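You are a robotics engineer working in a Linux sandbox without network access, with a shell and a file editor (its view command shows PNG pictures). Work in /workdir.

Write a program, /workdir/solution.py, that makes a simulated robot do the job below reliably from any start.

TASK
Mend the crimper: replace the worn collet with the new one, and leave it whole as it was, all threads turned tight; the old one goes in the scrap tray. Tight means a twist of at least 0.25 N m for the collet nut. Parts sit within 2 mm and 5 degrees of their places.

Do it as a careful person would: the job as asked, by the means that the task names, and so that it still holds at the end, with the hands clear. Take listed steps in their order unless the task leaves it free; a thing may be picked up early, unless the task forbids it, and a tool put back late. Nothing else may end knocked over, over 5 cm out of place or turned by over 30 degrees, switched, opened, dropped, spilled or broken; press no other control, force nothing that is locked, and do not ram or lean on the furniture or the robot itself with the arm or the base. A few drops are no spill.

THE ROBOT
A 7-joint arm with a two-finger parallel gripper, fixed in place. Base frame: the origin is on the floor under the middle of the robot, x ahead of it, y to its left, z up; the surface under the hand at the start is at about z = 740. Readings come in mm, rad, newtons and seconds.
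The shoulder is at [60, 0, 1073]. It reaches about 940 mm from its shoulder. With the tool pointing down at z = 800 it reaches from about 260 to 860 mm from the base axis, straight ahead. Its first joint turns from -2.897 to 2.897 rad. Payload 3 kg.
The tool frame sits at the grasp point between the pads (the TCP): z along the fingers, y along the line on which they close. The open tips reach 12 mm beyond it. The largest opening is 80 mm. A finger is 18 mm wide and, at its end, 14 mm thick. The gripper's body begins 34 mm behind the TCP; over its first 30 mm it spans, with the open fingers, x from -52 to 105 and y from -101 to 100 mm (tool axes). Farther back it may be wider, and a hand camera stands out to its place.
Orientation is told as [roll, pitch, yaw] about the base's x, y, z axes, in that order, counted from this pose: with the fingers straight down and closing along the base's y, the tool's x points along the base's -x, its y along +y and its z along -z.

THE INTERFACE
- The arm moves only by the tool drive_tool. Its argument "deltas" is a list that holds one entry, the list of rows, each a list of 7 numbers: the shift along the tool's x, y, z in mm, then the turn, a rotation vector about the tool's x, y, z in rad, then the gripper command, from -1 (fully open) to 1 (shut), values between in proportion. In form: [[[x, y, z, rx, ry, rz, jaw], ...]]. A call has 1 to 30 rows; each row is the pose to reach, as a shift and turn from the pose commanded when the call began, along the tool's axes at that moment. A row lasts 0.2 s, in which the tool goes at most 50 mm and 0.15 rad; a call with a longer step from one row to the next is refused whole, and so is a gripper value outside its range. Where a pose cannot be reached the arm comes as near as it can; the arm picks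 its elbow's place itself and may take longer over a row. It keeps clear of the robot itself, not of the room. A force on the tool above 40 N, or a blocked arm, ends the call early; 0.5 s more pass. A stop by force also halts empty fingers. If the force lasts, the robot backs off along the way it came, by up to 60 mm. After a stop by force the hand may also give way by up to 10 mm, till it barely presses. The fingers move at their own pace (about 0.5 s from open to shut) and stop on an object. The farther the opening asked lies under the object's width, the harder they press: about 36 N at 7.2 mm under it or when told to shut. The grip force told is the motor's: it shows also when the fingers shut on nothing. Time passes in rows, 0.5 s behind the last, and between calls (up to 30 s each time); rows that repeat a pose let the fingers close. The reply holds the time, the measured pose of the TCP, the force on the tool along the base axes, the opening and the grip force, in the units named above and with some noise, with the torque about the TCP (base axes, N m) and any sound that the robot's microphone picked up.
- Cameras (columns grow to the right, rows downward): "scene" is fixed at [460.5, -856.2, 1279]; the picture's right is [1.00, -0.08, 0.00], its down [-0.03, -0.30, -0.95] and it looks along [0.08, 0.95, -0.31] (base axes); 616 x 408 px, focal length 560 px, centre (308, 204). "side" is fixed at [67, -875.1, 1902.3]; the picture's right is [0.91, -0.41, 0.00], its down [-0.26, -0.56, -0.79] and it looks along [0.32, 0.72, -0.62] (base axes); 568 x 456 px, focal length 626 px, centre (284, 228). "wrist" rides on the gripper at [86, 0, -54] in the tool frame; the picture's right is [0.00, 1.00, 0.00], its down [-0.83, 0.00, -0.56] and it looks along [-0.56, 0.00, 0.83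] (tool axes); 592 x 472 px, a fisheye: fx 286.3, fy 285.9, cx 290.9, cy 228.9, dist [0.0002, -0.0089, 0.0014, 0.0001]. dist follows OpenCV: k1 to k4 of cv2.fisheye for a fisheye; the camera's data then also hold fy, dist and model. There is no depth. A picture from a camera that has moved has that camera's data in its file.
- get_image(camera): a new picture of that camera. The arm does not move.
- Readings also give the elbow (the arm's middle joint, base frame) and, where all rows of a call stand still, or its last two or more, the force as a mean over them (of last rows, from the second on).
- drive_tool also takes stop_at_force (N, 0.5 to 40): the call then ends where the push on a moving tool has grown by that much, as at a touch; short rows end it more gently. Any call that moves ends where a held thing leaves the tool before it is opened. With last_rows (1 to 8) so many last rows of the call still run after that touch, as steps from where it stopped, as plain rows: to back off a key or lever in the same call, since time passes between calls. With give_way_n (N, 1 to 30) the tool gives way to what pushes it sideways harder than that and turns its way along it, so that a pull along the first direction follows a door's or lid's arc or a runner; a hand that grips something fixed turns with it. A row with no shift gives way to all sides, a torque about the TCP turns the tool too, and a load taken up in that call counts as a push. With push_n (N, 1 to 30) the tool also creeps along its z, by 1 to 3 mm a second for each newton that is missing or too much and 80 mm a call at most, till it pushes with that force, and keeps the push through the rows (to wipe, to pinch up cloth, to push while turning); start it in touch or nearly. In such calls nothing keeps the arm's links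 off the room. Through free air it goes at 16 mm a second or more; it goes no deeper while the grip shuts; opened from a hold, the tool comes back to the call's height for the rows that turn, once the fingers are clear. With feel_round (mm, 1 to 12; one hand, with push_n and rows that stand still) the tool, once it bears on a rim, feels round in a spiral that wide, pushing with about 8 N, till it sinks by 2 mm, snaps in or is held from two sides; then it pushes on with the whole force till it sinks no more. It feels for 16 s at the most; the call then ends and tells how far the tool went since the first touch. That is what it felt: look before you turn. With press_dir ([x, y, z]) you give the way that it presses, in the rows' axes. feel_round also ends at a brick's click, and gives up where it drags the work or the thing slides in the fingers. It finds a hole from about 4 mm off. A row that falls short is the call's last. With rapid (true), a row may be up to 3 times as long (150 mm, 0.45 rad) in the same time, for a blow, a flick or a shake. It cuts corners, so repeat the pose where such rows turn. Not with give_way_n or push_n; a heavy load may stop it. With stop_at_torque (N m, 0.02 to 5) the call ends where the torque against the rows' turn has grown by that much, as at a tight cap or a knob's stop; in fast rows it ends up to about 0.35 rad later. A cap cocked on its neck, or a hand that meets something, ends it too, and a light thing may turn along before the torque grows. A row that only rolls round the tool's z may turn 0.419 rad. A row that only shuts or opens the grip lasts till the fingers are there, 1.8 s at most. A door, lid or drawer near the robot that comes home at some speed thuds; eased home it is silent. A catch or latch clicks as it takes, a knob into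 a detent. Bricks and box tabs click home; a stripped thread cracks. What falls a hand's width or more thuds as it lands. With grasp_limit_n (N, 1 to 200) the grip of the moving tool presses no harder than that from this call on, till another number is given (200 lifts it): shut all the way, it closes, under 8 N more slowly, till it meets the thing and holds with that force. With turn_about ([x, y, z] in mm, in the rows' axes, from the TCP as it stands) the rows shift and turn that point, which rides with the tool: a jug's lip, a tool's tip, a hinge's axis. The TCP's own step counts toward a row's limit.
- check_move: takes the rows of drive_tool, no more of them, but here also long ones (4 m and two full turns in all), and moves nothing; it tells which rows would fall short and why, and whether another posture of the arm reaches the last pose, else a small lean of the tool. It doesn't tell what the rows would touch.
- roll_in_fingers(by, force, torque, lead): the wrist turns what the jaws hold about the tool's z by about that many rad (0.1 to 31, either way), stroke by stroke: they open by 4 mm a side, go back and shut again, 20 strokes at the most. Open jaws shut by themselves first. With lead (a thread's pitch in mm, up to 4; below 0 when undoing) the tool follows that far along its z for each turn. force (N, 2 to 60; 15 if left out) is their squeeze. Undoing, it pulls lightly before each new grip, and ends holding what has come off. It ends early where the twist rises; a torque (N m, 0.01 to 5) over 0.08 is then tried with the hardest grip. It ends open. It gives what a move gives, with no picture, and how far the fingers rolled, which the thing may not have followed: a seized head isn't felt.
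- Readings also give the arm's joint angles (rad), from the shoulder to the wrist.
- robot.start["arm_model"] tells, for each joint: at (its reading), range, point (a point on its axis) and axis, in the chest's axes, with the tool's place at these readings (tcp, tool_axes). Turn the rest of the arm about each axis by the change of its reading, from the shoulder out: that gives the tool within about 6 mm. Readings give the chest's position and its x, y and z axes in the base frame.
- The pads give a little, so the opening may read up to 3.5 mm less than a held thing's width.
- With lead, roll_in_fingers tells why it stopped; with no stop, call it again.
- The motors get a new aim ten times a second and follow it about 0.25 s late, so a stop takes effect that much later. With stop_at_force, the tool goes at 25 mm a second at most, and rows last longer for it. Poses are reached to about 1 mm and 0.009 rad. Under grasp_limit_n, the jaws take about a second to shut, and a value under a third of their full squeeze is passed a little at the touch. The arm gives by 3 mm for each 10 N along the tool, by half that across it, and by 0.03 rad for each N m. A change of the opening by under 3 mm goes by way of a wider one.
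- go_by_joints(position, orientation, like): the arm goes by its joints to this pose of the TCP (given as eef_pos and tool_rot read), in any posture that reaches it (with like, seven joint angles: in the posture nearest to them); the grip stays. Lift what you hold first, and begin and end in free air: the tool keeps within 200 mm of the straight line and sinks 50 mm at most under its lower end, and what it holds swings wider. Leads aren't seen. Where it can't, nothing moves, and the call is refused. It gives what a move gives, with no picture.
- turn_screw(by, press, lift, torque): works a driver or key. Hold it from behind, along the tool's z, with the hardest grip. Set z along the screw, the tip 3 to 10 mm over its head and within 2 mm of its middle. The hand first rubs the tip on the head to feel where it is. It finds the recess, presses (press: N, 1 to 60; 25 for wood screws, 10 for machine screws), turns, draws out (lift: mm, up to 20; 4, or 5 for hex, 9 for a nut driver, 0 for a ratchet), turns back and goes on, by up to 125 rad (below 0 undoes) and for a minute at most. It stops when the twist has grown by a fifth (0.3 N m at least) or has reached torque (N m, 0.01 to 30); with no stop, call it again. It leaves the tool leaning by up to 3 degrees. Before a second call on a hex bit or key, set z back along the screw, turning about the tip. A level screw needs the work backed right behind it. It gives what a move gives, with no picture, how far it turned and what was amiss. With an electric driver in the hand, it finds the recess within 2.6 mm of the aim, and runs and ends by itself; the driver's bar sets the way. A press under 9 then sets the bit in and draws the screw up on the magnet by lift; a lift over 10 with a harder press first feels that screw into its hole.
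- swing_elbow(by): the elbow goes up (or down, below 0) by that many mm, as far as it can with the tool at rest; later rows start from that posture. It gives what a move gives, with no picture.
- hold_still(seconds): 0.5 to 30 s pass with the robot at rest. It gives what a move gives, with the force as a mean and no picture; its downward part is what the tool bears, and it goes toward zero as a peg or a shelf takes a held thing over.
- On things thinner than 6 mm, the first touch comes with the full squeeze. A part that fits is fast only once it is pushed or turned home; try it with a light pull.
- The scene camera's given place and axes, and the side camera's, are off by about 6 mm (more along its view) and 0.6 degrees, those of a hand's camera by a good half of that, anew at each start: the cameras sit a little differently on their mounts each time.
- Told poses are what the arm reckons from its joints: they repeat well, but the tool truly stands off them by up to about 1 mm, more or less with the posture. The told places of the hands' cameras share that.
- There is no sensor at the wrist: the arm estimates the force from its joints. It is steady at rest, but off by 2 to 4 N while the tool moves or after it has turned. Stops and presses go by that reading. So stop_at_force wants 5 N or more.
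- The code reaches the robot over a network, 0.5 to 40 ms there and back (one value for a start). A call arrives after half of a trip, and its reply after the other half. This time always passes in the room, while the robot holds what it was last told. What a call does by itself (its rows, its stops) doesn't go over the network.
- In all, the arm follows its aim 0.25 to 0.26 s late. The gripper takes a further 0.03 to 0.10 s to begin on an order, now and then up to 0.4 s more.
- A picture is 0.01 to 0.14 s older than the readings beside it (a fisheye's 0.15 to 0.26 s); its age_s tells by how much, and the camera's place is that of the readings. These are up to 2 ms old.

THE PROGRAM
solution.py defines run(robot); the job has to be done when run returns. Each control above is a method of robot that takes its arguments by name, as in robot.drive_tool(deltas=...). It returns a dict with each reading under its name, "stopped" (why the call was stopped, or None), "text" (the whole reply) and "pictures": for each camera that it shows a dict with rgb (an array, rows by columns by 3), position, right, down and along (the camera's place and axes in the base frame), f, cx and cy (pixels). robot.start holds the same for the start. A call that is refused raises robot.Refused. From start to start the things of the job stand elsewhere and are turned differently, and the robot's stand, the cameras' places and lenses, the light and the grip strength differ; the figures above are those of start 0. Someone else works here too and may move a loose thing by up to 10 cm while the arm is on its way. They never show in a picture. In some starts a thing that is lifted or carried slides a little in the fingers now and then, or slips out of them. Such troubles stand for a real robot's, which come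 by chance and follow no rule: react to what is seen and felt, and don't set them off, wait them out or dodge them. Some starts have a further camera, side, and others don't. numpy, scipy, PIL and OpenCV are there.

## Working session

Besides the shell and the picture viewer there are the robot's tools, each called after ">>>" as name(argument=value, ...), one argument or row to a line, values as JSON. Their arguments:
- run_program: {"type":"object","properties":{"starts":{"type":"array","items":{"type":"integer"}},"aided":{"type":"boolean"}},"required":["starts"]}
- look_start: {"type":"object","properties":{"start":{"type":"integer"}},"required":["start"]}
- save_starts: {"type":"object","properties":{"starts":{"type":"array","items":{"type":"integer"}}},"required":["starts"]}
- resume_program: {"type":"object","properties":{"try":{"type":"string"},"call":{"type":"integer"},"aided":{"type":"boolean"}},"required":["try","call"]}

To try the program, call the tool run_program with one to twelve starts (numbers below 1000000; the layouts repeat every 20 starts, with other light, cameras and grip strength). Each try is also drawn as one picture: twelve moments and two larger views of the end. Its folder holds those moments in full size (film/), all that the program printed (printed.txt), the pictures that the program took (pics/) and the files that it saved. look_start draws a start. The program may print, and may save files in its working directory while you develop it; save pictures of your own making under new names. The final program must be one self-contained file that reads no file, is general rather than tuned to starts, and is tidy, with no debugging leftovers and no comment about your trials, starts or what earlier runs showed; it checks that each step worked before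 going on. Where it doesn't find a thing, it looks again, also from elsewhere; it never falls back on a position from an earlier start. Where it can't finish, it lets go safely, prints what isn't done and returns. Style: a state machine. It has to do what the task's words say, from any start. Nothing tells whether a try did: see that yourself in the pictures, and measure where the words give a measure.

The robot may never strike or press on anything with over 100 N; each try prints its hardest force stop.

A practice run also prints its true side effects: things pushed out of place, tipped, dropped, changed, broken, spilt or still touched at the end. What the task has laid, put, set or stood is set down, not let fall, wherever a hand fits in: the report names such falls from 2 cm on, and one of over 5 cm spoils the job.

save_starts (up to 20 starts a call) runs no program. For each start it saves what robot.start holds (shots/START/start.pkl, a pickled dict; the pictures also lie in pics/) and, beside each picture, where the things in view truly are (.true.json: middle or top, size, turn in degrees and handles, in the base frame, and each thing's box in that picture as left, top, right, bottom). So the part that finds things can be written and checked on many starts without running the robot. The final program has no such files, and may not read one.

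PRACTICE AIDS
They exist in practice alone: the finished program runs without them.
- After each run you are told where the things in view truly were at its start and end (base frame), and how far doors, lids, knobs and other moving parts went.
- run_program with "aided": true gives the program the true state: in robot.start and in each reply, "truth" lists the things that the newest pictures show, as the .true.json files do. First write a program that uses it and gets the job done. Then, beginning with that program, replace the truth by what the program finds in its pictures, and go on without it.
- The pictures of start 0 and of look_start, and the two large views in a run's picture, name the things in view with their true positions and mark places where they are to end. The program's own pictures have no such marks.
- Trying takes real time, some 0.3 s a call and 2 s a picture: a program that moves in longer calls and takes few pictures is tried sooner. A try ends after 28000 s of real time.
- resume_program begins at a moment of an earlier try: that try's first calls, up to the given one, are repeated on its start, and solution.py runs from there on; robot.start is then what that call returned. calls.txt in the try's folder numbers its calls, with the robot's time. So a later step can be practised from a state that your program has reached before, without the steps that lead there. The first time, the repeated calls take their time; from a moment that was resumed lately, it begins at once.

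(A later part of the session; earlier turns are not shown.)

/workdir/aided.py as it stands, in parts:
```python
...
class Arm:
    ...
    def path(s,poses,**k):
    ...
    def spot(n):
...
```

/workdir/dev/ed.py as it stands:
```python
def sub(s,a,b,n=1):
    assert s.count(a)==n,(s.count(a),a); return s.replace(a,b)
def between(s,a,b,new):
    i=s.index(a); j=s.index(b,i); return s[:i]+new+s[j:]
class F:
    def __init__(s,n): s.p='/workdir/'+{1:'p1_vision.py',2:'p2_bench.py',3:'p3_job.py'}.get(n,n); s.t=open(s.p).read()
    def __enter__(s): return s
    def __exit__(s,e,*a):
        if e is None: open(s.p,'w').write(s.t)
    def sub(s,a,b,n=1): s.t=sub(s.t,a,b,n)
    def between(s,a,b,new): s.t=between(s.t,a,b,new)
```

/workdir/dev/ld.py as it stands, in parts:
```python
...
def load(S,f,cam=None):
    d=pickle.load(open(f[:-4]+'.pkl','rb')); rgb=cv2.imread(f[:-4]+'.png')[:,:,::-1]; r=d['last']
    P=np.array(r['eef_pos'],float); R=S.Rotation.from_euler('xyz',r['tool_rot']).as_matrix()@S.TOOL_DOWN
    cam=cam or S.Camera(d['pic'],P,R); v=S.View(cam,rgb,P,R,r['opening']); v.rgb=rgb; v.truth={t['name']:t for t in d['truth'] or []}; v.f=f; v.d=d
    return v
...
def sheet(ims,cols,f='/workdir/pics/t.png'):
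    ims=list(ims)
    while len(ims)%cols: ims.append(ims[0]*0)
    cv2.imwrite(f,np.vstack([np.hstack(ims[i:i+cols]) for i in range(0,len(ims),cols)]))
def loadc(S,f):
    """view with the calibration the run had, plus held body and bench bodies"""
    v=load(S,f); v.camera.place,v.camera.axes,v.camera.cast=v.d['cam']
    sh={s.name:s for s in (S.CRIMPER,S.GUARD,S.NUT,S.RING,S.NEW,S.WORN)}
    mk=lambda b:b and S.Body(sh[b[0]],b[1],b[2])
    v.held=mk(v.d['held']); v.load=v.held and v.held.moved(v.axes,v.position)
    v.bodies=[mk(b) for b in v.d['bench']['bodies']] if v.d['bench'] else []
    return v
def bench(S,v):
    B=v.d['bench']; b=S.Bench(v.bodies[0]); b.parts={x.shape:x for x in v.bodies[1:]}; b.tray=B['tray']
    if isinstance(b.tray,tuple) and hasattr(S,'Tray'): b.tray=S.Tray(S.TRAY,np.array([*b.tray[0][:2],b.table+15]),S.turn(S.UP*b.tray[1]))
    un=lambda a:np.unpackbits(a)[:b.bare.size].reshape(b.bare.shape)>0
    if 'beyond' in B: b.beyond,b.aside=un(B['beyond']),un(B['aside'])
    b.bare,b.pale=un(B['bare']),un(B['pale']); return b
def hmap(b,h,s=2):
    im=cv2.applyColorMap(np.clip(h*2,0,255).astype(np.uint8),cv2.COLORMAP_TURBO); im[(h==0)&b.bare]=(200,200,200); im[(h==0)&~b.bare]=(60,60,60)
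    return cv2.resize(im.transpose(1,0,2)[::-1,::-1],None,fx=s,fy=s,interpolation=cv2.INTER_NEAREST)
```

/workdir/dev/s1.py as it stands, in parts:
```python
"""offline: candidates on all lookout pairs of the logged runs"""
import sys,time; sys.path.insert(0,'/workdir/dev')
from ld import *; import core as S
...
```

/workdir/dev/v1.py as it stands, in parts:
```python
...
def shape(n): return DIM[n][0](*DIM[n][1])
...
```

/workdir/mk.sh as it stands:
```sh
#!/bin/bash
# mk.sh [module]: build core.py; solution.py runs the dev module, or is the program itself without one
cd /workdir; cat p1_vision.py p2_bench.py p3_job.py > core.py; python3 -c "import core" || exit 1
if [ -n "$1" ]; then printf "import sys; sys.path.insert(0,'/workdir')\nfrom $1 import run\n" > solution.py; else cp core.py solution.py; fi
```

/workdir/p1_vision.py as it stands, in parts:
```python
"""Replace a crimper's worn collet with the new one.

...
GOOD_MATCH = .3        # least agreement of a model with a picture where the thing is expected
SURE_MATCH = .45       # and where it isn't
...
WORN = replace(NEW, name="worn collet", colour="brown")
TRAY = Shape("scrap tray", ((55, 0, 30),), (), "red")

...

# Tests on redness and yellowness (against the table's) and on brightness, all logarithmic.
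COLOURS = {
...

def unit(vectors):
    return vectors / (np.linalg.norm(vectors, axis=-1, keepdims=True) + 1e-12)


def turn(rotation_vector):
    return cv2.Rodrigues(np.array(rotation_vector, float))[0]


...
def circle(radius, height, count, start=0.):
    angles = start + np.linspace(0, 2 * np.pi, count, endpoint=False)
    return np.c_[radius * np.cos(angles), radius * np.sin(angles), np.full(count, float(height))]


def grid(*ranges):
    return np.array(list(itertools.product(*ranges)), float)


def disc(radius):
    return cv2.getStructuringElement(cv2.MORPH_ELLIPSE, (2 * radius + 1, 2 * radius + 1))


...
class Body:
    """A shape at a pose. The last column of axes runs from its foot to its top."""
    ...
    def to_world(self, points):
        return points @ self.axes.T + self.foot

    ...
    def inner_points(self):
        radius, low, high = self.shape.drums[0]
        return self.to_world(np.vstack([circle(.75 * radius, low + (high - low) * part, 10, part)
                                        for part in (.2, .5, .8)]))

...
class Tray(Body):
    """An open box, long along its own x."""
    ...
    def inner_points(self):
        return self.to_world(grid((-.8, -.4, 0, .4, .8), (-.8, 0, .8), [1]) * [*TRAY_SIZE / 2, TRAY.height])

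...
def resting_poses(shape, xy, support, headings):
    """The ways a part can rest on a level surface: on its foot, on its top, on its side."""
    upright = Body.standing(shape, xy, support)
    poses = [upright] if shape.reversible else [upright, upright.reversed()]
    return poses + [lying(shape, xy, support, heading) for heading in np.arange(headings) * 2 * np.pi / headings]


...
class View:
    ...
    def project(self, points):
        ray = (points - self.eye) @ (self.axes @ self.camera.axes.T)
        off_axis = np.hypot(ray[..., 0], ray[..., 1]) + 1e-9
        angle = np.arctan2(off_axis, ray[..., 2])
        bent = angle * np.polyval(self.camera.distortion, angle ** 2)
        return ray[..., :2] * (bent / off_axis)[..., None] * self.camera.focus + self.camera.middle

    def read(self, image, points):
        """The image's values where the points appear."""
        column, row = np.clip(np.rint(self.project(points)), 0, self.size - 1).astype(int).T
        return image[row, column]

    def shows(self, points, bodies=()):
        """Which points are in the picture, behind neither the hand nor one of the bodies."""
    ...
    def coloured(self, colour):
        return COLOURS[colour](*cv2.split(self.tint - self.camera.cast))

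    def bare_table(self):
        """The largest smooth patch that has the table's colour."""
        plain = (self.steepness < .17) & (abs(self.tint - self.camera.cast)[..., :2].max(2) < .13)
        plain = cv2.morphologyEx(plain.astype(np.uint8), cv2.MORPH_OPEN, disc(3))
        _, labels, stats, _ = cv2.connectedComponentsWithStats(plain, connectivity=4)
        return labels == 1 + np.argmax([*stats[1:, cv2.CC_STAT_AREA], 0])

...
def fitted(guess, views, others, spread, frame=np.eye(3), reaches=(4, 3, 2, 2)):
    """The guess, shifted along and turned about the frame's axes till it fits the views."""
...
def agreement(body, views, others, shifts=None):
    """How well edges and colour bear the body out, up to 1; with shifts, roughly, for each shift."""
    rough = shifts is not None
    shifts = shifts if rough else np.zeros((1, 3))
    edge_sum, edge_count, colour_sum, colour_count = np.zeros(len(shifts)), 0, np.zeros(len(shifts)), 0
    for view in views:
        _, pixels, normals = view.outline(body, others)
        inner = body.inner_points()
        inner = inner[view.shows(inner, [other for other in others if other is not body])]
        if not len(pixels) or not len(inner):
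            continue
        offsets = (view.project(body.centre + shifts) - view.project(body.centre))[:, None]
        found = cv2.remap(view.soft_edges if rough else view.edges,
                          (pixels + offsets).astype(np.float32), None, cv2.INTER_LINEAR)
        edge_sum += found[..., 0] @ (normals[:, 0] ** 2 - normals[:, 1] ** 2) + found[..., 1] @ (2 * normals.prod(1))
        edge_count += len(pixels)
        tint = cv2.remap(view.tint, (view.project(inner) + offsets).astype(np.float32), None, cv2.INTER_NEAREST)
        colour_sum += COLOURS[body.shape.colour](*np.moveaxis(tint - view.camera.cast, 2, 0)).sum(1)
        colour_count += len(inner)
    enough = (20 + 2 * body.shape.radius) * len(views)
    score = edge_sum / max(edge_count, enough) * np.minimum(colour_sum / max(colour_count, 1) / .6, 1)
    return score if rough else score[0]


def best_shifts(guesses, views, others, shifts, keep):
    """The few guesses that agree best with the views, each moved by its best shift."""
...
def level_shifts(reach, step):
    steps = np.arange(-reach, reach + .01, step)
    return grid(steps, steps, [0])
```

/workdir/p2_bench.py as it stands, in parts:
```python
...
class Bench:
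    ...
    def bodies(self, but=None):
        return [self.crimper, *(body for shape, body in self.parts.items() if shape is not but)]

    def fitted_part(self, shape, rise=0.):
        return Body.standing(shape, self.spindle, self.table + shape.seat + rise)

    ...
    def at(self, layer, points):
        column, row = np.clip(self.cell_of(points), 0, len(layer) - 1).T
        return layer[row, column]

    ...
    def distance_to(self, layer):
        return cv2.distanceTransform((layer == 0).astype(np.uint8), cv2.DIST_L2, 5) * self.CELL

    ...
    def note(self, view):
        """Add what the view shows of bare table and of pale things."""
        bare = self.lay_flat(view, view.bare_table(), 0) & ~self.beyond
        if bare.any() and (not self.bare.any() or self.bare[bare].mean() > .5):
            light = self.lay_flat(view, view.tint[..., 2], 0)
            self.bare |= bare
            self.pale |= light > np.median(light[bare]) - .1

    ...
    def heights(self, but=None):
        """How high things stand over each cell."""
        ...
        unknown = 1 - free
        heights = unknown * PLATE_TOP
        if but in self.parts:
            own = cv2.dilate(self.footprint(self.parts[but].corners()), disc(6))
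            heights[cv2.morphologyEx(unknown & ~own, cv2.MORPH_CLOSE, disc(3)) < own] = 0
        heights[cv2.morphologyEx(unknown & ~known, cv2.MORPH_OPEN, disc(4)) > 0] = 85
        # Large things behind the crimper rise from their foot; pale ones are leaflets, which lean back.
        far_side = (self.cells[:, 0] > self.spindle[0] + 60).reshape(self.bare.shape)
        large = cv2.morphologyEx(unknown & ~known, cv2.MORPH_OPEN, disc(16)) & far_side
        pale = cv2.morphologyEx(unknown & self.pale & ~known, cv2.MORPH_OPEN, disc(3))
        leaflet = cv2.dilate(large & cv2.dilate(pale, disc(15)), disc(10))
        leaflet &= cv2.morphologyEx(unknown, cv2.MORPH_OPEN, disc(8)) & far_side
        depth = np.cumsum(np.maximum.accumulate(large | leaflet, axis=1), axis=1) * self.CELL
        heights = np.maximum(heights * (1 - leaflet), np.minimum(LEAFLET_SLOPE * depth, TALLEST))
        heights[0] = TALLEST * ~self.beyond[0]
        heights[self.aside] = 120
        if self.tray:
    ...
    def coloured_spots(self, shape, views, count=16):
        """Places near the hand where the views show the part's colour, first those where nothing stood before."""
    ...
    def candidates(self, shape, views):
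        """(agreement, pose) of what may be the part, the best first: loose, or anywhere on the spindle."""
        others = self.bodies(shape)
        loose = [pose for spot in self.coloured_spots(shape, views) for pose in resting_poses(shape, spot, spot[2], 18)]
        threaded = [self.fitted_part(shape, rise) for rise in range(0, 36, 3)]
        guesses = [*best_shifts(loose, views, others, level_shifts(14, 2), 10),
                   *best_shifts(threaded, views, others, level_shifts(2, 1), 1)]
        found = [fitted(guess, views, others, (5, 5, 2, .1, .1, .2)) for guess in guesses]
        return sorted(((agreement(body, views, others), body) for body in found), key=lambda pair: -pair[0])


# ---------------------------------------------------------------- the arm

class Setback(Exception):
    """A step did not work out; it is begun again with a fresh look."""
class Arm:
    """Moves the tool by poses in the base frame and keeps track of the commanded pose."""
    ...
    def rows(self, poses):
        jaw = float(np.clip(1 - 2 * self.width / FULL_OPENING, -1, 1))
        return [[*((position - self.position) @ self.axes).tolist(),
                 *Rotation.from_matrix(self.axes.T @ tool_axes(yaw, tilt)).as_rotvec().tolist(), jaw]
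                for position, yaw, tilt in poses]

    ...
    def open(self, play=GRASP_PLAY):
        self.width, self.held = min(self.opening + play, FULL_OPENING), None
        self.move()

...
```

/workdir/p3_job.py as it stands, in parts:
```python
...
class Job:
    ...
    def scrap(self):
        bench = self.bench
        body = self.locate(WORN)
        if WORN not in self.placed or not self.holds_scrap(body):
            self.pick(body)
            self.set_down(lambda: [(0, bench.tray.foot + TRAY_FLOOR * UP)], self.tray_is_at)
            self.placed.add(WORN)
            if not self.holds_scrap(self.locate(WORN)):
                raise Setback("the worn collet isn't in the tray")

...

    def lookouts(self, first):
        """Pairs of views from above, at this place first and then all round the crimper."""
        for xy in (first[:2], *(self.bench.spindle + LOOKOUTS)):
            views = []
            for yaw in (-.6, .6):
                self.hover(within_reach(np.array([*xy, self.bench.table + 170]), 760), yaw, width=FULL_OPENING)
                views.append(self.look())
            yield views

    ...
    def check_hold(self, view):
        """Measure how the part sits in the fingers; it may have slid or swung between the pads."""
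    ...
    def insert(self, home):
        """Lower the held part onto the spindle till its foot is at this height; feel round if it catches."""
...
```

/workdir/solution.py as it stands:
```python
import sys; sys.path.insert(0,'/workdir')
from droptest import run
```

View /workdir/pics/t.png

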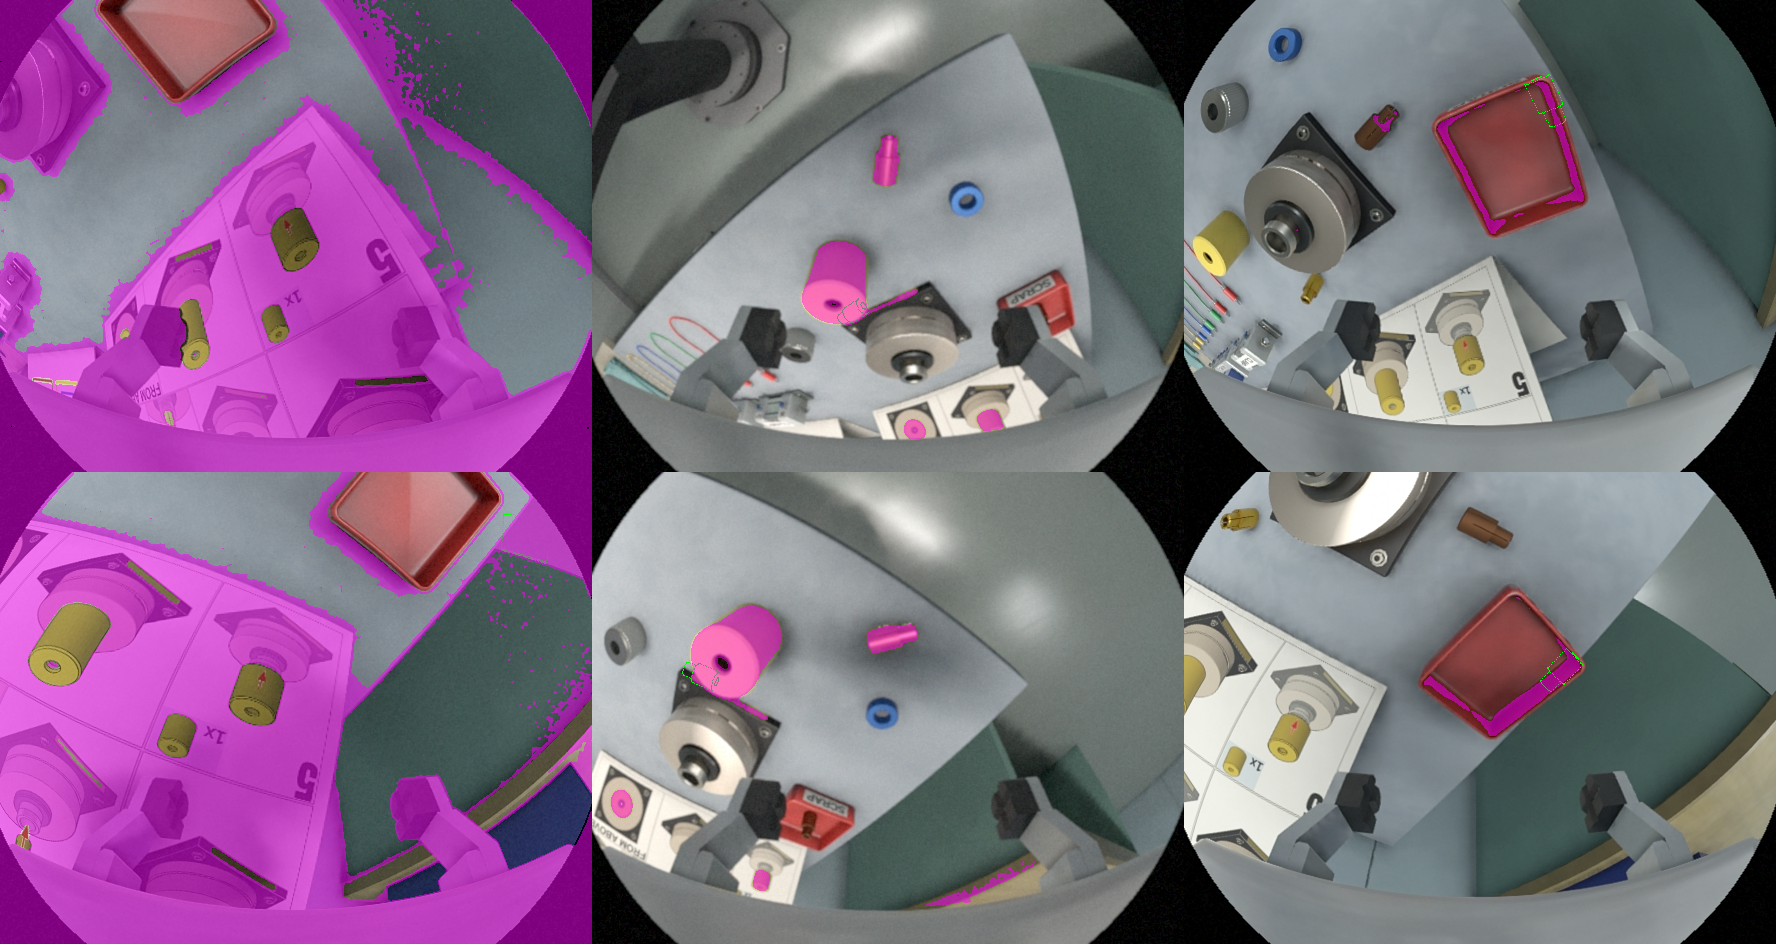

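```bash
cd /workdir && cat > /tmp/g3.py <<'EOF'
import sys; sys.path.insert(0,'/workdir/dev')
from ld import *; import core as S
S.WORK_RADIUS=400.
vs=[loadc(S,f'/workdir/runs/029_start12/x_0{k}_lookouts.png') for k in (40,41)]
b=bench(S,vs[1]); b.note(vs[1]); print([(x.shape.name,x.centre) for x in b.bodies()],{k:t['centre'] for k,t in vs[0].truth.items() if 'guard' in k or 'collet' in k}); print(np.array(b.coloured_spots(S.NEW,vs)))
W=[];T=[];rows=[]
for f in sorted(glob.glob('/workdir/runs/02[5-9]*/x_*.png')):
    if not any(k in f for k in ('lookouts','inspect','holds_scrap','locate')): continue
    d=pickle.load(open(f[:-4]+'.pkl','rb')); t={x['name']:x for x in d['truth'] or []}
    if 'worn collet' not in t or d['held']: continue
    c=np.array(t['worn collet']['centre'],float)
    if c[2]>800: continue
    v=loadc(S,f)
    if np.linalg.norm((c-v.position)[:2])>200: continue
    p=c+S.circle(4,0,8)
    if v.shows(p,v.bodies[:1]).mean()<1: continue
    w=np.median(v.read(v.tint,p)-v.camera.cast,axis=0); tab=np.median(v.tint[v.bare_table()][:,2]) if v.bare_table().any() else 0
    W.append([*w,tab]); rows.append(f)
    if 'scrap tray' in t and isinstance(d['bench']['tray'],tuple):
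        tr=S.Tray(S.TRAY,np.array([*d['bench']['tray'][0][:2],755]),S.turn(S.UP*d['bench']['tray'][1])); q=tr.to_world(S.grid(np.linspace(-1,1,21),np.linspace(-1,1,17),[1])*[50,40,22]); q=q[v.shows(q,v.bodies)&(np.linalg.norm(v.project(q)-v.project(c),axis=1)>45)]
        T.append(v.read(v.tint,q)-v.camera.cast)
W=np.array(W);T=np.vstack(T); print(len(W)); 
for n,A in (('worn',W),('tray',T)): print(n); print(np.percentile(np.c_[A[:,:3],A[:,0]/A[:,1]],[1,5,25,50,75,95,99],axis=0))
im=np.full((600,1200,3),255,np.uint8)
for A,c,r in ((T,(0,0,255),0),(W,(0,0,0),2)):
    for a in A:
        cv2.circle(im,(int(a[0]*400),int(600-a[1]*400)),r,c,-1); cv2.circle(im,(600+int(a[0]*400),int(600-(a[2]-2)*180)),r,c,-1)
for k in np.arange(0,1.5,.25): cv2.putText(im,'%.2f'%k,(int(k*400),595),0,.4,(0,0,0)); cv2.putText(im,'%.2f'%k,(0,int(600-k*400)),0,.4,(0,0,0)); cv2.putText(im,'%.1f'%(2+2*k),(600,int(600-k*360)),0,.4,(0,0,0))
cv2.imwrite('/workdir/pics/t.png',im)
EOF
python3 /tmp/g3.py
```

```text
[('crimper', array([609.63, 268.92, 777.02])), ('finger guard', array([475.07, 266.88, 768.67])), ('collet nut', array([548.71, 130.07, 756.27])), ('thrust ring', array([476.74, 406.38, 745.77])), ('worn collet', array([678.61, 424.08, 762.77]))] {'new collet': [408.0, 370.0, 750.0], 'collet nut': [549.0, 131.0, 756.0], 'finger guard': [475.0, 268.0, 769.0], 'worn collet': [679.0, 425.0, 763.0]}
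[[416.63 363.92 739.77]
 [542.63 246.92 739.77]
 [398.63 372.92 739.77]
 [542.63 228.92 739.77]
 [533.63 237.92 749.77]
 [533.63 300.92 749.77]
 [542.63 300.92 739.77]
 [533.63 255.92 749.77]
 [542.63 273.92 739.77]
 [533.63 273.92 749.77]
 [452.63 291.92 739.77]
 [443.63 273.92 739.77]
 [470.63 291.92 739.77]
 [533.63 219.92 749.77]
 [533.63 318.92 749.77]
 [506.63 219.92 739.77]]
208
worn
[[0.51 0.46 2.53 0.7 ]
 [0.53 0.57 2.63 0.71]
 [0.58 0.7  2.83 0.81]
 [0.69 0.76 3.25 0.89]
 [0.75 0.81 3.49 1.  ]
 [0.8  0.87 3.9  1.18]
 [0.83 0.89 4.08 1.27]]
tray
[[-0.   -0.01  2.6   0.21]
 [ 0.16  0.08  2.78  1.59]
 [ 0.94  0.53  3.28  1.69]
 [ 1.09  0.62  3.7   1.73]
 [ 1.27  0.73  4.14  1.78]
 [ 1.49  0.87  4.49  1.91]
 [ 1.58  0.94  4.7   2.12]]
```

```bash
cd /workdir && cat > /tmp/e5.py <<'EOF'
import sys; sys.path.insert(0,'/workdir/dev')
from ed import F
with F(1) as f:
    f.between("# Tests on redness","def unit(",'''# Tests on redness and yellowness, both logarithmic and against the table's.
COLOURS = {
    "yellow": lambda red, yellow: (yellow > .5) & (red > -.05) & (red < .5 * yellow),
    "brown": lambda red, yellow: (red > .3) & (red > .55 * yellow) & (red < 1.4 * yellow),
    "red": lambda red, yellow: (red > .6) & (red > 1.2 * yellow),
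    "blue": lambda red, yellow: (yellow < -.4) & (red < -.15),
    "grey": lambda red, yellow: (abs(red) < .22) & (abs(yellow) < .38),
}


''')
    f.sub("return COLOURS[colour](*cv2.split(self.tint - self.camera.cast))","return COLOURS[colour](*cv2.split(self.tint - self.camera.cast)[:2])")
    f.sub("(*np.moveaxis(tint - view.camera.cast, 2, 0)).sum(1)","(*np.moveaxis(tint - view.camera.cast, 2, 0)[:2]).sum(1)")
with F(2) as f:
    f.between('''        loose = [pose for spot''','''

# ---------------------------------------------------------------- the arm''','''        groups = [resting_poses(shape, spot, spot[2], 18) for spot in self.coloured_spots(shape, views)]
        guesses = [pose for group in groups for pose in best_shifts(group, views, others, level_shifts(14, 2), 2)]
        threaded = [self.fitted_part(shape, rise) for rise in range(0, 36, 3)]
        rated = []
        for guess in guesses + best_shifts(threaded, views, others, level_shifts(2, 1), 1):
            body = fitted(guess, views, others, (5, 5, 2, .1, .1, .2))
            in_sight = np.mean([view.shows(body.inner_points(), others) for view in views])
            rated.append((agreement(body, views, others) * min(in_sight / .6, 1), body))
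        return sorted(rated, key=lambda pair: -pair[0])
''')
EOF
python3 /tmp/e5.py && ./mk.sh droptest && python3 dev/s1.py '02[5-9]*' 8
```

```text
025_start11/x_018                thrust ring  dist  149 tilt 180 true 0.76 false -0.00  cpu 1.4
025_start15/x_021                worn collet  dist  104 tilt  90 true 0.56 false 0.00  cpu 1.3
025_start15/x_025                worn collet  dist  225 tilt  90 true 0.18 false 0.21  cpu 1.4
025_start15/x_027                worn collet  dist  212 tilt  90 true 0.78 false 0.00  cpu 1.1
025_start15/x_029                worn collet  dist  161 tilt  90 true 0.46 false 0.00  cpu 1.0
025_start16/x_018                thrust ring  dist  182 tilt  90 true 0.48 false 0.00  cpu 0.7
025_start16/x_028                thrust ring  dist   66 tilt   0 true 0.94 false 0.00  cpu 1.0
025_start18/x_021                worn collet  dist   22 tilt  90 true 0.58 false 0.00  cpu 0.7
025_start2/x_015                 collet nut   dist   63 tilt  90 true 0.54 false 0.32 [  64. -258.   17.] cpu 3.9
025_start8/x_012                 finger guard dist    1 tilt   0 true 0.74 false 0.15  cpu 3.5
025_start8/x_030                 new collet   dist  185 tilt  90 true 0.67 false 0.05  cpu 1.5
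026_start15/x_012                finger guard dist    0 tilt   0 true 0.76 false 0.36 [ 219. -186.   29.] cpu 3.2
026_start15/x_030                new collet   dist   58 tilt   0 true 0.75 false 0.26  cpu 1.5
026_start15/x_041                collet nut   dist  130 tilt 180 true 0.77 false 0.26  cpu 3.6
026_start16/x_028                thrust ring  dist   96 tilt   0 true 0.93 false -0.00  cpu 1.4
026_start18/x_029                thrust ring  dist    4 tilt   0 true 0.94 false -0.00  cpu 1.1
029_start0/x_018                 thrust ring  dist   41 tilt   0 true 0.91 false 0.00  cpu 1.3
029_start0/x_025                 worn collet  dist   58 tilt  90 true 0.72 false 0.16  cpu 1.8
029_start1/x_028                 thrust ring  dist   83 tilt   0 true 0.79 false 0.00  cpu 0.8
029_start10/x_015                collet nut   dist   31 tilt   0 true 0.71 false 0.34 [ 12. -51.  30.] cpu 3.7
029_start10/x_022                collet nut   dist  420 tilt   0 true 0.00 false 0.52 [ 262. -143.   22.] cpu 2.9
029_start10/x_024                collet nut   dist  379 tilt   0 true 0.00 false 0.55 [ 15. 244.  21.] cpu 2.7
029_start10/x_033                collet nut   dist  264 tilt   0 true 0.75 false 0.46 [ 268. -211.   19.] cpu 3.3
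029_start12/x_012                finger guard dist    9 tilt   0 true 0.92 false 0.18  cpu 3.0
029_start12/x_022                thrust ring  dist    1 tilt   0 true 0.88 false 0.21  cpu 0.8
029_start12/x_034                new collet   dist   95 tilt  90 true 0.70 false 0.08  cpu 1.4
029_start12/x_040                new collet   dist    6 tilt  90 true 0.34 false 0.13  cpu 2.3
029_start4/x_015                 collet nut   dist   13 tilt   0 true 0.81 false 0.22  cpu 3.0
029_start6/x_015                 collet nut   dist   35 tilt  90 true 0.46 false 0.31 [  61. -254.   17.] cpu 3.0
029_start6/x_032                 new collet   dist   46 tilt 180 true 0.83 false 0.09  cpu 2.4
029_start9/x_012                 finger guard dist   47 tilt 180 true 0.96 false 0.22  cpu 2.6
029_start9/x_029                 worn collet  dist   86 tilt  90 true 0.61 false 0.00  cpu 1.0
029_start9/x_031                 worn collet  dist   87 tilt  90 true 0.58 false 0.00  cpu 1.0
029_start9/x_033                 worn collet  dist   87 tilt  90 true 0.58 false 0.00  cpu 0.9
```

```bash
cd /workdir && grep -h "inspect" runs/02[3-9]*/log.txt | awk '{print $NF}' | sort | tr '\n' ' '; cat > /tmp/e6.py <<'EOF'
import sys; sys.path.insert(0,'/workdir/dev')
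from ed import F
with F(2) as f:
    f.sub('''        spots = spots[near & (self.at(self.distance_to(self.bare), spots) < 70)]
''','''        spots = spots[near & self.at((self.distance_to(self.bare) < 70) & (heights <= CLUTTER) & ~self.beyond, spots)]
''')
    f.sub("disc(4)) > 0] = 85","disc(4)) > 0] = CLUTTER")
with F(1) as f:
    f.sub('''TALLEST = 280.         # height of the tallest things on the table
''','''CLUTTER = 85.          # height taken for unknown things on the table
TALLEST = 280.         # and for the tallest
''')
with F(3) as f:
    f.sub("if score < SURE_MATCH:","if score < GOOD_MATCH:")
EOF
python3 /tmp/e6.py && ./mk.sh droptest && cat > /tmp/g4.py <<'EOF'
import sys,time; sys.path.insert(0,'/workdir/dev')
from ld import *; import core as S
S.WORK_RADIUS=400.
ims=[]
for f in ('029_start10/x_016_lookouts','029_start9/x_029_lookouts','029_start12/x_034_lookouts','029_start0/x_011_locate','029_start7/x_011_locate','029_start4/x_011_locate'):
    v=loadc(S,'/workdir/runs/'+f+'.png'); b=bench(S,v); ims.append(hmap(b,b.heights(),2))
sheet(ims,3)
class A: pass
for n in range(12,22):
    v=loadc(S,glob.glob(f'/workdir/runs/029_start7/x_0{n}_*.png')[0])
    j=S.Job.__new__(S.Job); j.arm=S.Arm.__new__(S.Arm); j.arm.reading=v.d['last']; j.arm.held=S.Body(S.GUARD,np.array([0,0,12.7]),np.diag([1.,-1,-1])); t=time.process_time(); j.check_hold(v); T=v.truth['finger guard']
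    print(n,j.arm.held.centre,'lean %.0f'%np.degrees(j.arm.load.lean),T['tilt'],j.arm.load.centre-T['centre'],'%.2f'%S.agreement(j.arm.load,[v],[]),'%.1f s'%(time.process_time()-t))
EOF
python3 /tmp/g4.py
```

```text
0.38 0.46 0.58 0.60 0.63 0.63 0.68 0.69 0.69 0.70 0.74 0.76 0.77 0.77 0.79 0.81 0.85 0.88 0.88 0.89 0.90 0.91 0.91 0.91 0.91 0.92 0.92 0.94 False False False False False False False False False False False 12 [-2.75 -0.1  28.34] lean 8 8 [ 0.59 -0.09 -0.04] 0.81 0.4 s
13 [-2.58 -0.18 28.26] lean 3 2 [-0.05 -0.26  0.54] 0.80 0.5 s
14 [-2.82 -0.15 28.33] lean 31 31 [ 0.99 -0.94  0.38] 0.74 0.5 s
15 [-5.15 -0.01 20.6 ] lean 26 26 [0.83 0.01 0.1 ] 0.77 0.5 s
16 [-5.17 -0.01 20.61] lean 26 26 [ 0.96 -0.19 -0.09] 0.76 0.5 s
17 [-5.04 -0.   20.55] lean 25 26 [ 1.01 -0.18  0.11] 0.76 0.5 s
18 [-4.79 -0.02 20.57] lean 25 25 [ 0.79 -0.72 -0.41] 0.76 0.4 s
19 [-4.38 -0.01 20.59] lean 23 24 [ 1.02 -0.55 -0.18] 0.76 0.5 s
20 [-3.32  0.07 20.24] lean 20 20 [ 0.41 -0.41 -0.27] 0.76 0.4 s
21 [-2.33  0.08 19.83] lean 17 17 [ 0.43 -0.7   0.12] 0.65 0.4 s
```

View /workdir/pics/t.png

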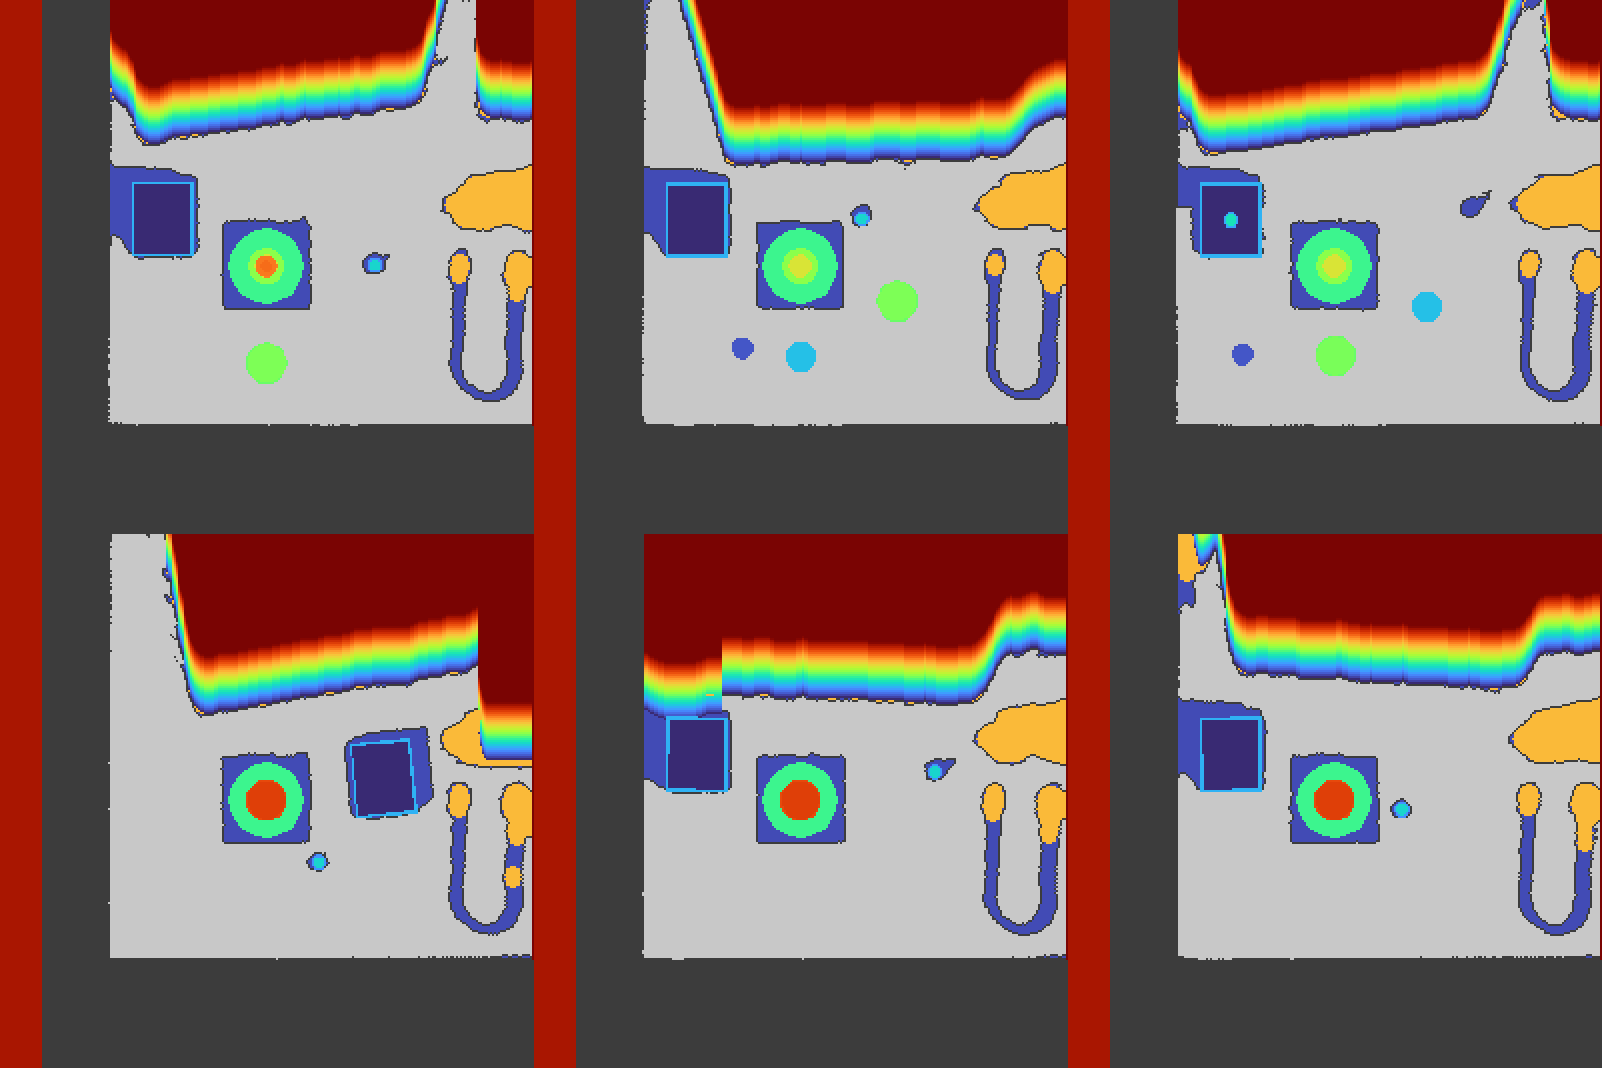

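```bash
cd /workdir && sed -i 's/cv2.MORPH_OPEN, disc(16)) & far_side/cv2.MORPH_OPEN, disc(24)) \& far_side/' p2_bench.py && grep -n "large =" p2_bench.py && ./mk.sh droptest && cat > sm.sh <<'EOF'
#!/bin/bash
# sm.sh RUN [n]: last n lines of a run's log
grep -v "^Done" /workdir/runs/$1/log.txt | tail -${2:-30} | cut -c1-${3:-170}
EOF
chmod +x sm.sh
```

```text
193:        large = cv2.morphologyEx(unknown & ~known, cv2.MORPH_OPEN, disc(24)) & far_side
```

>>> run_program(
  starts=[4,6,7,9,10,13,14,17],
  aided=true,
)

```text
start 4: the program ran to its end; ended at 673 s after 400 calls; force stops 1, the hardest at 40 N; side effects: none; picture: runs/033_start4/film.png
truly, at the start (base frame, mm): new collet middle [496.0, 69.0, 759.0], turned -113.0 degrees; collet nut middle [510.0, 170.0, 824.0], turned -90.0 degrees; finger guard middle [510.0, 170.0, 819.0], turned -90.0 degrees; scrap top [580.0, 325.0, 744.0], turned -90.0 degrees
truly, at the end (base frame, mm): new collet middle [510.0, 170.0, 820.0], turned 144.0 degrees; collet nut middle [510.0, 170.0, 824.0], turned 154.0 degrees; finger guard middle [510.0, 170.0, 819.0], turned -90.0 degrees; worn collet middle [579.0, 328.0, 763.0], turned -90.0 degrees; scrap top [580.0, 325.0, 744.0], turned -90.0 degrees; scrap tray middle [580.0, 325.0, 755.0], turned -90.0 degrees; red plug middle [509.0, -118.0, 746.0], turned -90.0 degrees; red air hose middle [393.0, -160.0, 743.0]; leaflet middle [787.0, 99.0, 873.0], turned -93.0 degrees; red plug middle [509.0, -202.0, 746.0], turned -90.0 degrees
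DROP collet nut [432.3  67.  883.7]
Setback (take off the collet nut): the collet nut slipped out of the fingers
Setback (take off the collet nut): the collet nut slipped out of the fingers
DROP thrust ring [502.5  -7.2 877.1]
Setback (take off the thrust ring): the thrust ring slipped out of the fingers
DROP new collet [509.8 169.9 864.9]
Setback (fit the new collet): the new collet slipped out of the fingers
Twist on the collet nut: 0.40 N m
sounds ['pop', 'thud', 'snap'] cpu 42

start 6: the program ran to its end; ended at 686 s after 431 calls; force stops 0; side effects: none; picture: runs/033_start6/film.png
truly, at the start (base frame, mm): new collet middle [363.0, 389.0, 759.0], turned -66.0 degrees; collet nut middle [510.0, 320.0, 824.0], turned -90.0 degrees; finger guard middle [510.0, 320.0, 819.0], turned -90.0 degrees; scrap top [580.0, 475.0, 744.0], turned -90.0 degrees; scrap tray middle [580.0, 475.0, 755.0], turned -90.0 degrees
truly, at the end (base frame, mm): new collet middle [510.0, 320.0, 820.0], turned -66.0 degrees; collet nut middle [510.0, 320.0, 824.0], turned -44.0 degrees; finger guard middle [510.0, 320.0, 819.0], turned 78.0 degrees; worn collet middle [581.0, 478.0, 763.0], turned 178.0 degrees; scrap top [581.0, 475.0, 744.0], turned -90.0 degrees; scrap tray middle [581.0, 475.0, 755.0], turned -90.0 degrees; red plug middle [509.0, 32.0, 746.0], turned -90.0 degrees; red air hose middle [393.0, -10.0, 743.0]; leaflet middle [799.0, 329.0, 873.0], turned -88.0 degrees
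DROP finger guard [394.7 296.  908.3]
Setback (take off the finger guard): the finger guard slipped out of the fingers
DROP collet nut [494.5 184.1 885.3]
Setback (take off the collet nut): the collet nut slipped out of the fingers
DROP worn collet [580.1 476.2 866. ]
Setback (put the worn collet in the scrap tray): the worn collet slipped out of the fingers
Twist on the collet nut: 0.46 N m
sounds ['pop', 'thud', 'snap'] cpu 45

start 7: the program ran to its end; ended at 1107 s after 752 calls; force stops 0; side effects: none; picture: runs/033_start7/film.png
truly, at the start (base frame, mm): new collet middle [503.0, 168.0, 759.0], turned 97.0 degrees; collet nut middle [460.0, 370.0, 824.0], turned -90.0 degrees; finger guard middle [460.0, 370.0, 819.0], turned -90.0 degrees; worn collet middle [460.0, 370.0, 820.0], turned -90.0 degrees; scrap top [530.0, 525.0, 744.0], turned -90.0 degrees; scrap tray middle [530.0, 525.0, 755.0], turned -90.0 degrees; leaflet middle [710.0, 314.0, 873.0], turned -91.0 degrees; red plug middle [459.0, 82.0, 746.0], turned -90.0 degrees
truly, at the end (base frame, mm): new collet middle [460.0, 370.0, 820.0], turned 54.0 degrees; collet nut middle [460.0, 370.0, 824.0], turned 1.0 degrees; finger guard middle [460.0, 370.0, 819.0], turned -90.0 degrees; worn collet middle [535.0, 530.0, 754.0], turned 134.0 degrees; scrap top [533.0, 536.0, 744.0], turned -95.0 degrees; scrap tray middle [533.0, 536.0, 755.0], turned -95.0 degrees; leaflet middle [710.0, 314.0, 873.0], turned -91.0 degrees; red plug middle [459.0, 82.0, 746.0], turned -90.0 degrees; red air hose middle [343.0, 40.0, 743.0]; red plug middle [459.0, -2.0, 746.0], turned -90.0 degrees
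DROP worn collet [532.9 524.2 867.8]
Setback (put the worn collet in the scrap tray): the worn collet slipped out of the fingers
DROP new collet [461.3 368.7 869.9]
Setback (fit the new collet): the new collet slipped out of the fingers
Setback (fit the new collet): the new collet doesn't stand
Setback (fit the new collet): the new collet doesn't stand
Setback (fit the new collet): the new collet doesn't stand
Setback (fit the new collet): the new collet doesn't stand
Twist on the collet nut: 0.40 N m
sounds ['pop', 'thud', 'snap'] cpu 65

start 9: the program ran to its end; ended at 930 s after 475 calls; force stops 0; side effects: none; picture: runs/033_start9/film.png
truly, at the start (base frame, mm): new collet middle [681.0, 278.0, 759.0], turned 56.0 degrees; collet nut middle [610.0, 370.0, 824.0], turned -90.0 degrees; finger guard middle [610.0, 370.0, 819.0], turned -90.0 degrees; scrap top [680.0, 525.0, 744.0], turned -90.0 degrees; red plug middle [609.0, -2.0, 746.0], turned -90.0 degrees; green plug middle [609.0, -58.0, 746.0], turned -90.0 degrees; red air hose middle [493.0, 40.0, 743.0]; green air hose middle [493.0, -100.0, 743.0]; red plug middle [609.0, 82.0, 746.0], turned -90.0 degrees; green plug middle [609.0, -142.0, 746.0], turned -90.0 degrees
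truly, at the end (base frame, mm): new collet middle [610.0, 370.0, 820.0], turned -55.0 degrees; collet nut middle [610.0, 370.0, 824.0], turned 4.0 degrees; finger guard middle [610.0, 370.0, 819.0], turned -102.0 degrees; worn collet middle [681.0, 525.0, 754.0], turned 90.0 degrees; scrap top [680.0, 525.0, 744.0], turned -90.0 degrees; scrap tray middle [680.0, 525.0, 755.0], turned -90.0 degrees; red plug middle [609.0, 82.0, 746.0], turned -90.0 degrees; leaflet middle [866.0, 272.0, 873.0], turned -88.0 degrees; red air hose middle [493.0, 40.0, 743.0]; red plug middle [609.0, -2.0, 746.0], turned -90.0 degrees
DROP finger guard [495.  368.8 908.6]
Setback (take off the finger guard): the finger guard slipped out of the fingers
DROP worn collet [678.9 519.9 870.4]
Setback (put the worn collet in the scrap tray): the worn collet slipped out of the fingers
DROP new collet [611.7 368.6 868.6]
Setback (fit the new collet): the new collet slipped out of the fingers
Twist on the collet nut: 0.22 N m
Twist on the collet nut: 0.29 N m
Twist on the collet nut: 0.28 N m
Twist on the collet nut: 0.34 N m
sounds ['pop', 'thud', 'snap'] cpu 37

start 10: the program ran to its end; ended at 665 s after 407 calls; force stops 0; side effects: none; picture: runs/033_start10/film.png
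truly, at the start (base frame, mm): new collet middle [562.0, 57.0, 759.0], turned 16.0 degrees; collet nut middle [560.0, 220.0, 824.0], turned -90.0 degrees; finger guard middle [560.0, 220.0, 819.0], turned -90.0 degrees; scrap top [630.0, 375.0, 744.0], turned -90.0 degrees; red plug middle [559.0, -68.0, 746.0], turned -90.0 degrees; red air hose middle [443.0, -110.0, 743.0]; red plug middle [559.0, -152.0, 746.0], turned -90.0 degrees; green plug middle [559.0, -208.0, 746.0], turned -90.0 degrees
truly, at the end (base frame, mm): new collet middle [560.0, 220.0, 820.0], turned 55.0 degrees; collet nut middle [560.0, 220.0, 824.0], turned -73.0 degrees; finger guard middle [560.0, 220.0, 819.0], turned -90.0 degrees; worn collet middle [633.0, 377.0, 763.0], turned -170.0 degrees; scrap top [630.0, 375.0, 744.0], turned -90.0 degrees; scrap tray middle [630.0, 375.0, 755.0], turned -90.0 degrees; red plug middle [559.0, -68.0, 746.0], turned -90.0 degrees; red air hose middle [443.0, -110.0, 743.0]; leaflet middle [874.0, 214.0, 873.0], turned -81.0 degrees; red plug middle [559.0, -152.0, 746.0], turned -90.0 degrees
DROP collet nut [478.1  84.3 884.9]
Setback (take off the collet nut): the collet nut slipped out of the fingers
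DROP worn collet [630.  375.  865.3]
Setback (put the worn collet in the scrap tray): the worn collet slipped out of the fingers
DROP new collet [560.4 186.4 868.9]
Setback (fit the new collet): the new collet slipped out of the fingers
Twist on the collet nut: 0.38 N m
sounds ['pop', 'thud', 'thud', 'snap'] cpu 36

start 13: the program ran to its end; ended at 670 s after 425 calls; force stops 0; side effects: none; picture: runs/033_start13/film.png
truly, at the start (base frame, mm): new collet middle [625.0, 202.0, 759.0], turned -159.0 degrees; collet nut middle [510.0, 270.0, 824.0], turned -90.0 degrees; finger guard middle [510.0, 270.0, 819.0], turned -90.0 degrees; worn collet middle [510.0, 270.0, 820.0], turned -90.0 degrees; scrap top [580.0, 425.0, 744.0], turned -90.0 degrees; scrap tray middle [580.0, 425.0, 755.0], turned -90.0 degrees
truly, at the end (base frame, mm): new collet middle [510.0, 270.0, 820.0], turned -159.0 degrees; collet nut middle [510.0, 270.0, 824.0], turned 13.0 degrees; finger guard middle [510.0, 270.0, 819.0], turned -162.0 degrees; worn collet middle [579.0, 425.0, 763.0], turned -90.0 degrees; scrap top [580.0, 425.0, 744.0], turned -90.0 degrees; scrap tray middle [580.0, 425.0, 755.0], turned -90.0 degrees; red plug middle [509.0, -18.0, 746.0], turned -90.0 degrees; red air hose middle [393.0, -60.0, 743.0]; leaflet middle [785.0, 170.0, 873.0], turned -89.0 degrees; red plug middle [509.0, -102.0, 746.0], turned -90.0 degrees
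DROP thrust ring [470.  214.6 878.3]
Setback (fit the thrust ring): the thrust ring slipped out of the fingers
Setback (fit the thrust ring): the fingers didn't close on the thrust ring
Twist on the collet nut: 0.41 N m
DROP finger guard [511.3 269.9 908.6]
Setback (fit the finger guard): the finger guard slipped out of the fingers
sounds ['pop', 'thud', 'snap'] cpu 34

start 14: the program ran to its end; ended at 1438 s after 809 calls; force stops 0; side effects: ch nut on the floor; picture: runs/033_start14/film.png
truly, at the start (base frame, mm): new collet middle [617.0, 375.0, 759.0], turned -49.0 degrees; collet nut middle [510.0, 320.0, 824.0], turned -90.0 degrees; finger guard middle [510.0, 320.0, 819.0], turned -90.0 degrees; worn collet middle [510.0, 320.0, 820.0], turned -90.0 degrees; scrap top [580.0, 475.0, 744.0], turned -90.0 degrees; leaflet middle [792.0, 301.0, 873.0], turned -83.0 degrees; red plug middle [509.0, 32.0, 746.0], turned -90.0 degrees
truly, at the end (base frame, mm): new collet middle [617.0, 375.0, 759.0], turned -49.0 degrees; thrust ring middle [511.0, 320.0, 831.0], turned -91.0 degrees; collet nut middle [487.0, 271.0, 22.0], turned 24.0 degrees; finger guard middle [516.0, 177.0, 769.0], turned -172.0 degrees; worn collet middle [510.0, 320.0, 820.0], turned -90.0 degrees; scrap top [580.0, 475.0, 744.0], turned -90.0 degrees; scrap tray middle [580.0, 475.0, 755.0], turned -90.0 degrees; leaflet middle [792.0, 301.0, 873.0], turned -83.0 degrees; red plug middle [509.0, 32.0, 746.0], turned -90.0 degrees; red air hose middle [393.0, -10.0, 743.0]
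DROP finger guard [424.2 320.6 907.7]
Setback (take off the finger guard): the finger guard slipped out of the fingers
DROP collet nut [425.6 320.7 885.9]
Setback (take off the collet nut): the collet nut slipped out of the fingers
Setback (take off the collet nut): the fingers met something on their way down
Setback (take off the collet nut): the fingers met something on their way down
Setback (take off the collet nut): the collet nut doesn't stay put
Setback (take off the collet nut): the collet nut doesn't stay put
Setback (take off the collet nut): the collet nut doesn't stay put
Not done: take off the collet nut; take off the thrust ring; put the worn collet in the scrap tray; fit the new collet; fit the thrust ring; screw the
sounds ['pop'] cpu 202

start 17: the program ran to its end; ended at 964 s after 582 calls; force stops 0; side effects: ch guard on the floor; picture: runs/033_start17/film.png
truly, at the start (base frame, mm): new collet middle [491.0, 391.0, 759.0], turned 156.0 degrees; collet nut middle [560.0, 270.0, 824.0], turned -90.0 degrees; finger guard middle [560.0, 270.0, 819.0], turned -90.0 degrees; worn collet middle [560.0, 270.0, 820.0], turned -90.0 degrees; scrap top [630.0, 425.0, 744.0], turned -90.0 degrees; red plug middle [559.0, -102.0, 746.0], turned -90.0 degrees; green plug middle [559.0, -158.0, 746.0], turned -90.0 degrees; red plug middle [559.0, -18.0, 746.0], turned -90.0 degrees; green plug middle [559.0, -242.0, 746.0], turned -90.0 degrees; red air hose middle [443.0, -60.0, 743.0]; green air hose middle [443.0, -200.0, 743.0]
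truly, at the end (base frame, mm): new collet middle [491.0, 391.0, 759.0], turned 156.0 degrees; collet nut middle [560.0, 270.0, 824.0], turned -90.0 degrees; finger guard middle [-1430.0, -1010.0, 29.0], turned 66.0 degrees; worn collet middle [560.0, 270.0, 820.0], turned -90.0 degrees; scrap top [630.0, 425.0, 744.0], turned -90.0 degrees; leaflet middle [853.0, 232.0, 873.0], turned -94.0 degrees; red plug middle [559.0, -18.0, 746.0], turned -90.0 degrees; red plug middle [559.0, -102.0, 746.0], turned -90.0 degrees; hose chart middle [889.0, -270.0, 873.0], turned -90.0 degrees; scrap tray middle [630.0, 425.0, 755.0], turned -90.0 degrees; green plug middle [559.0, -158.0, 746.0], turned -90.0 degrees
DROP finger guard [416.2 269.4 909. ]
Setback (take off the finger guard): the finger guard slipped out of the fingers
Setback (take off the finger guard): the finger guard wasn't found
Setback (take off the finger guard): the finger guard wasn't found
Setback (take off the finger guard): the finger guard wasn't found
Setback (take off the finger guard): the fingers met something on their way down
Setback (take off the finger guard): the finger guard wasn't found
Not done: take off the finger guard; take off the collet nut; take off the thrust ring; put the worn collet in the scrap tray; fit the new collet; fit
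sounds ['pop'] cpu 99
```

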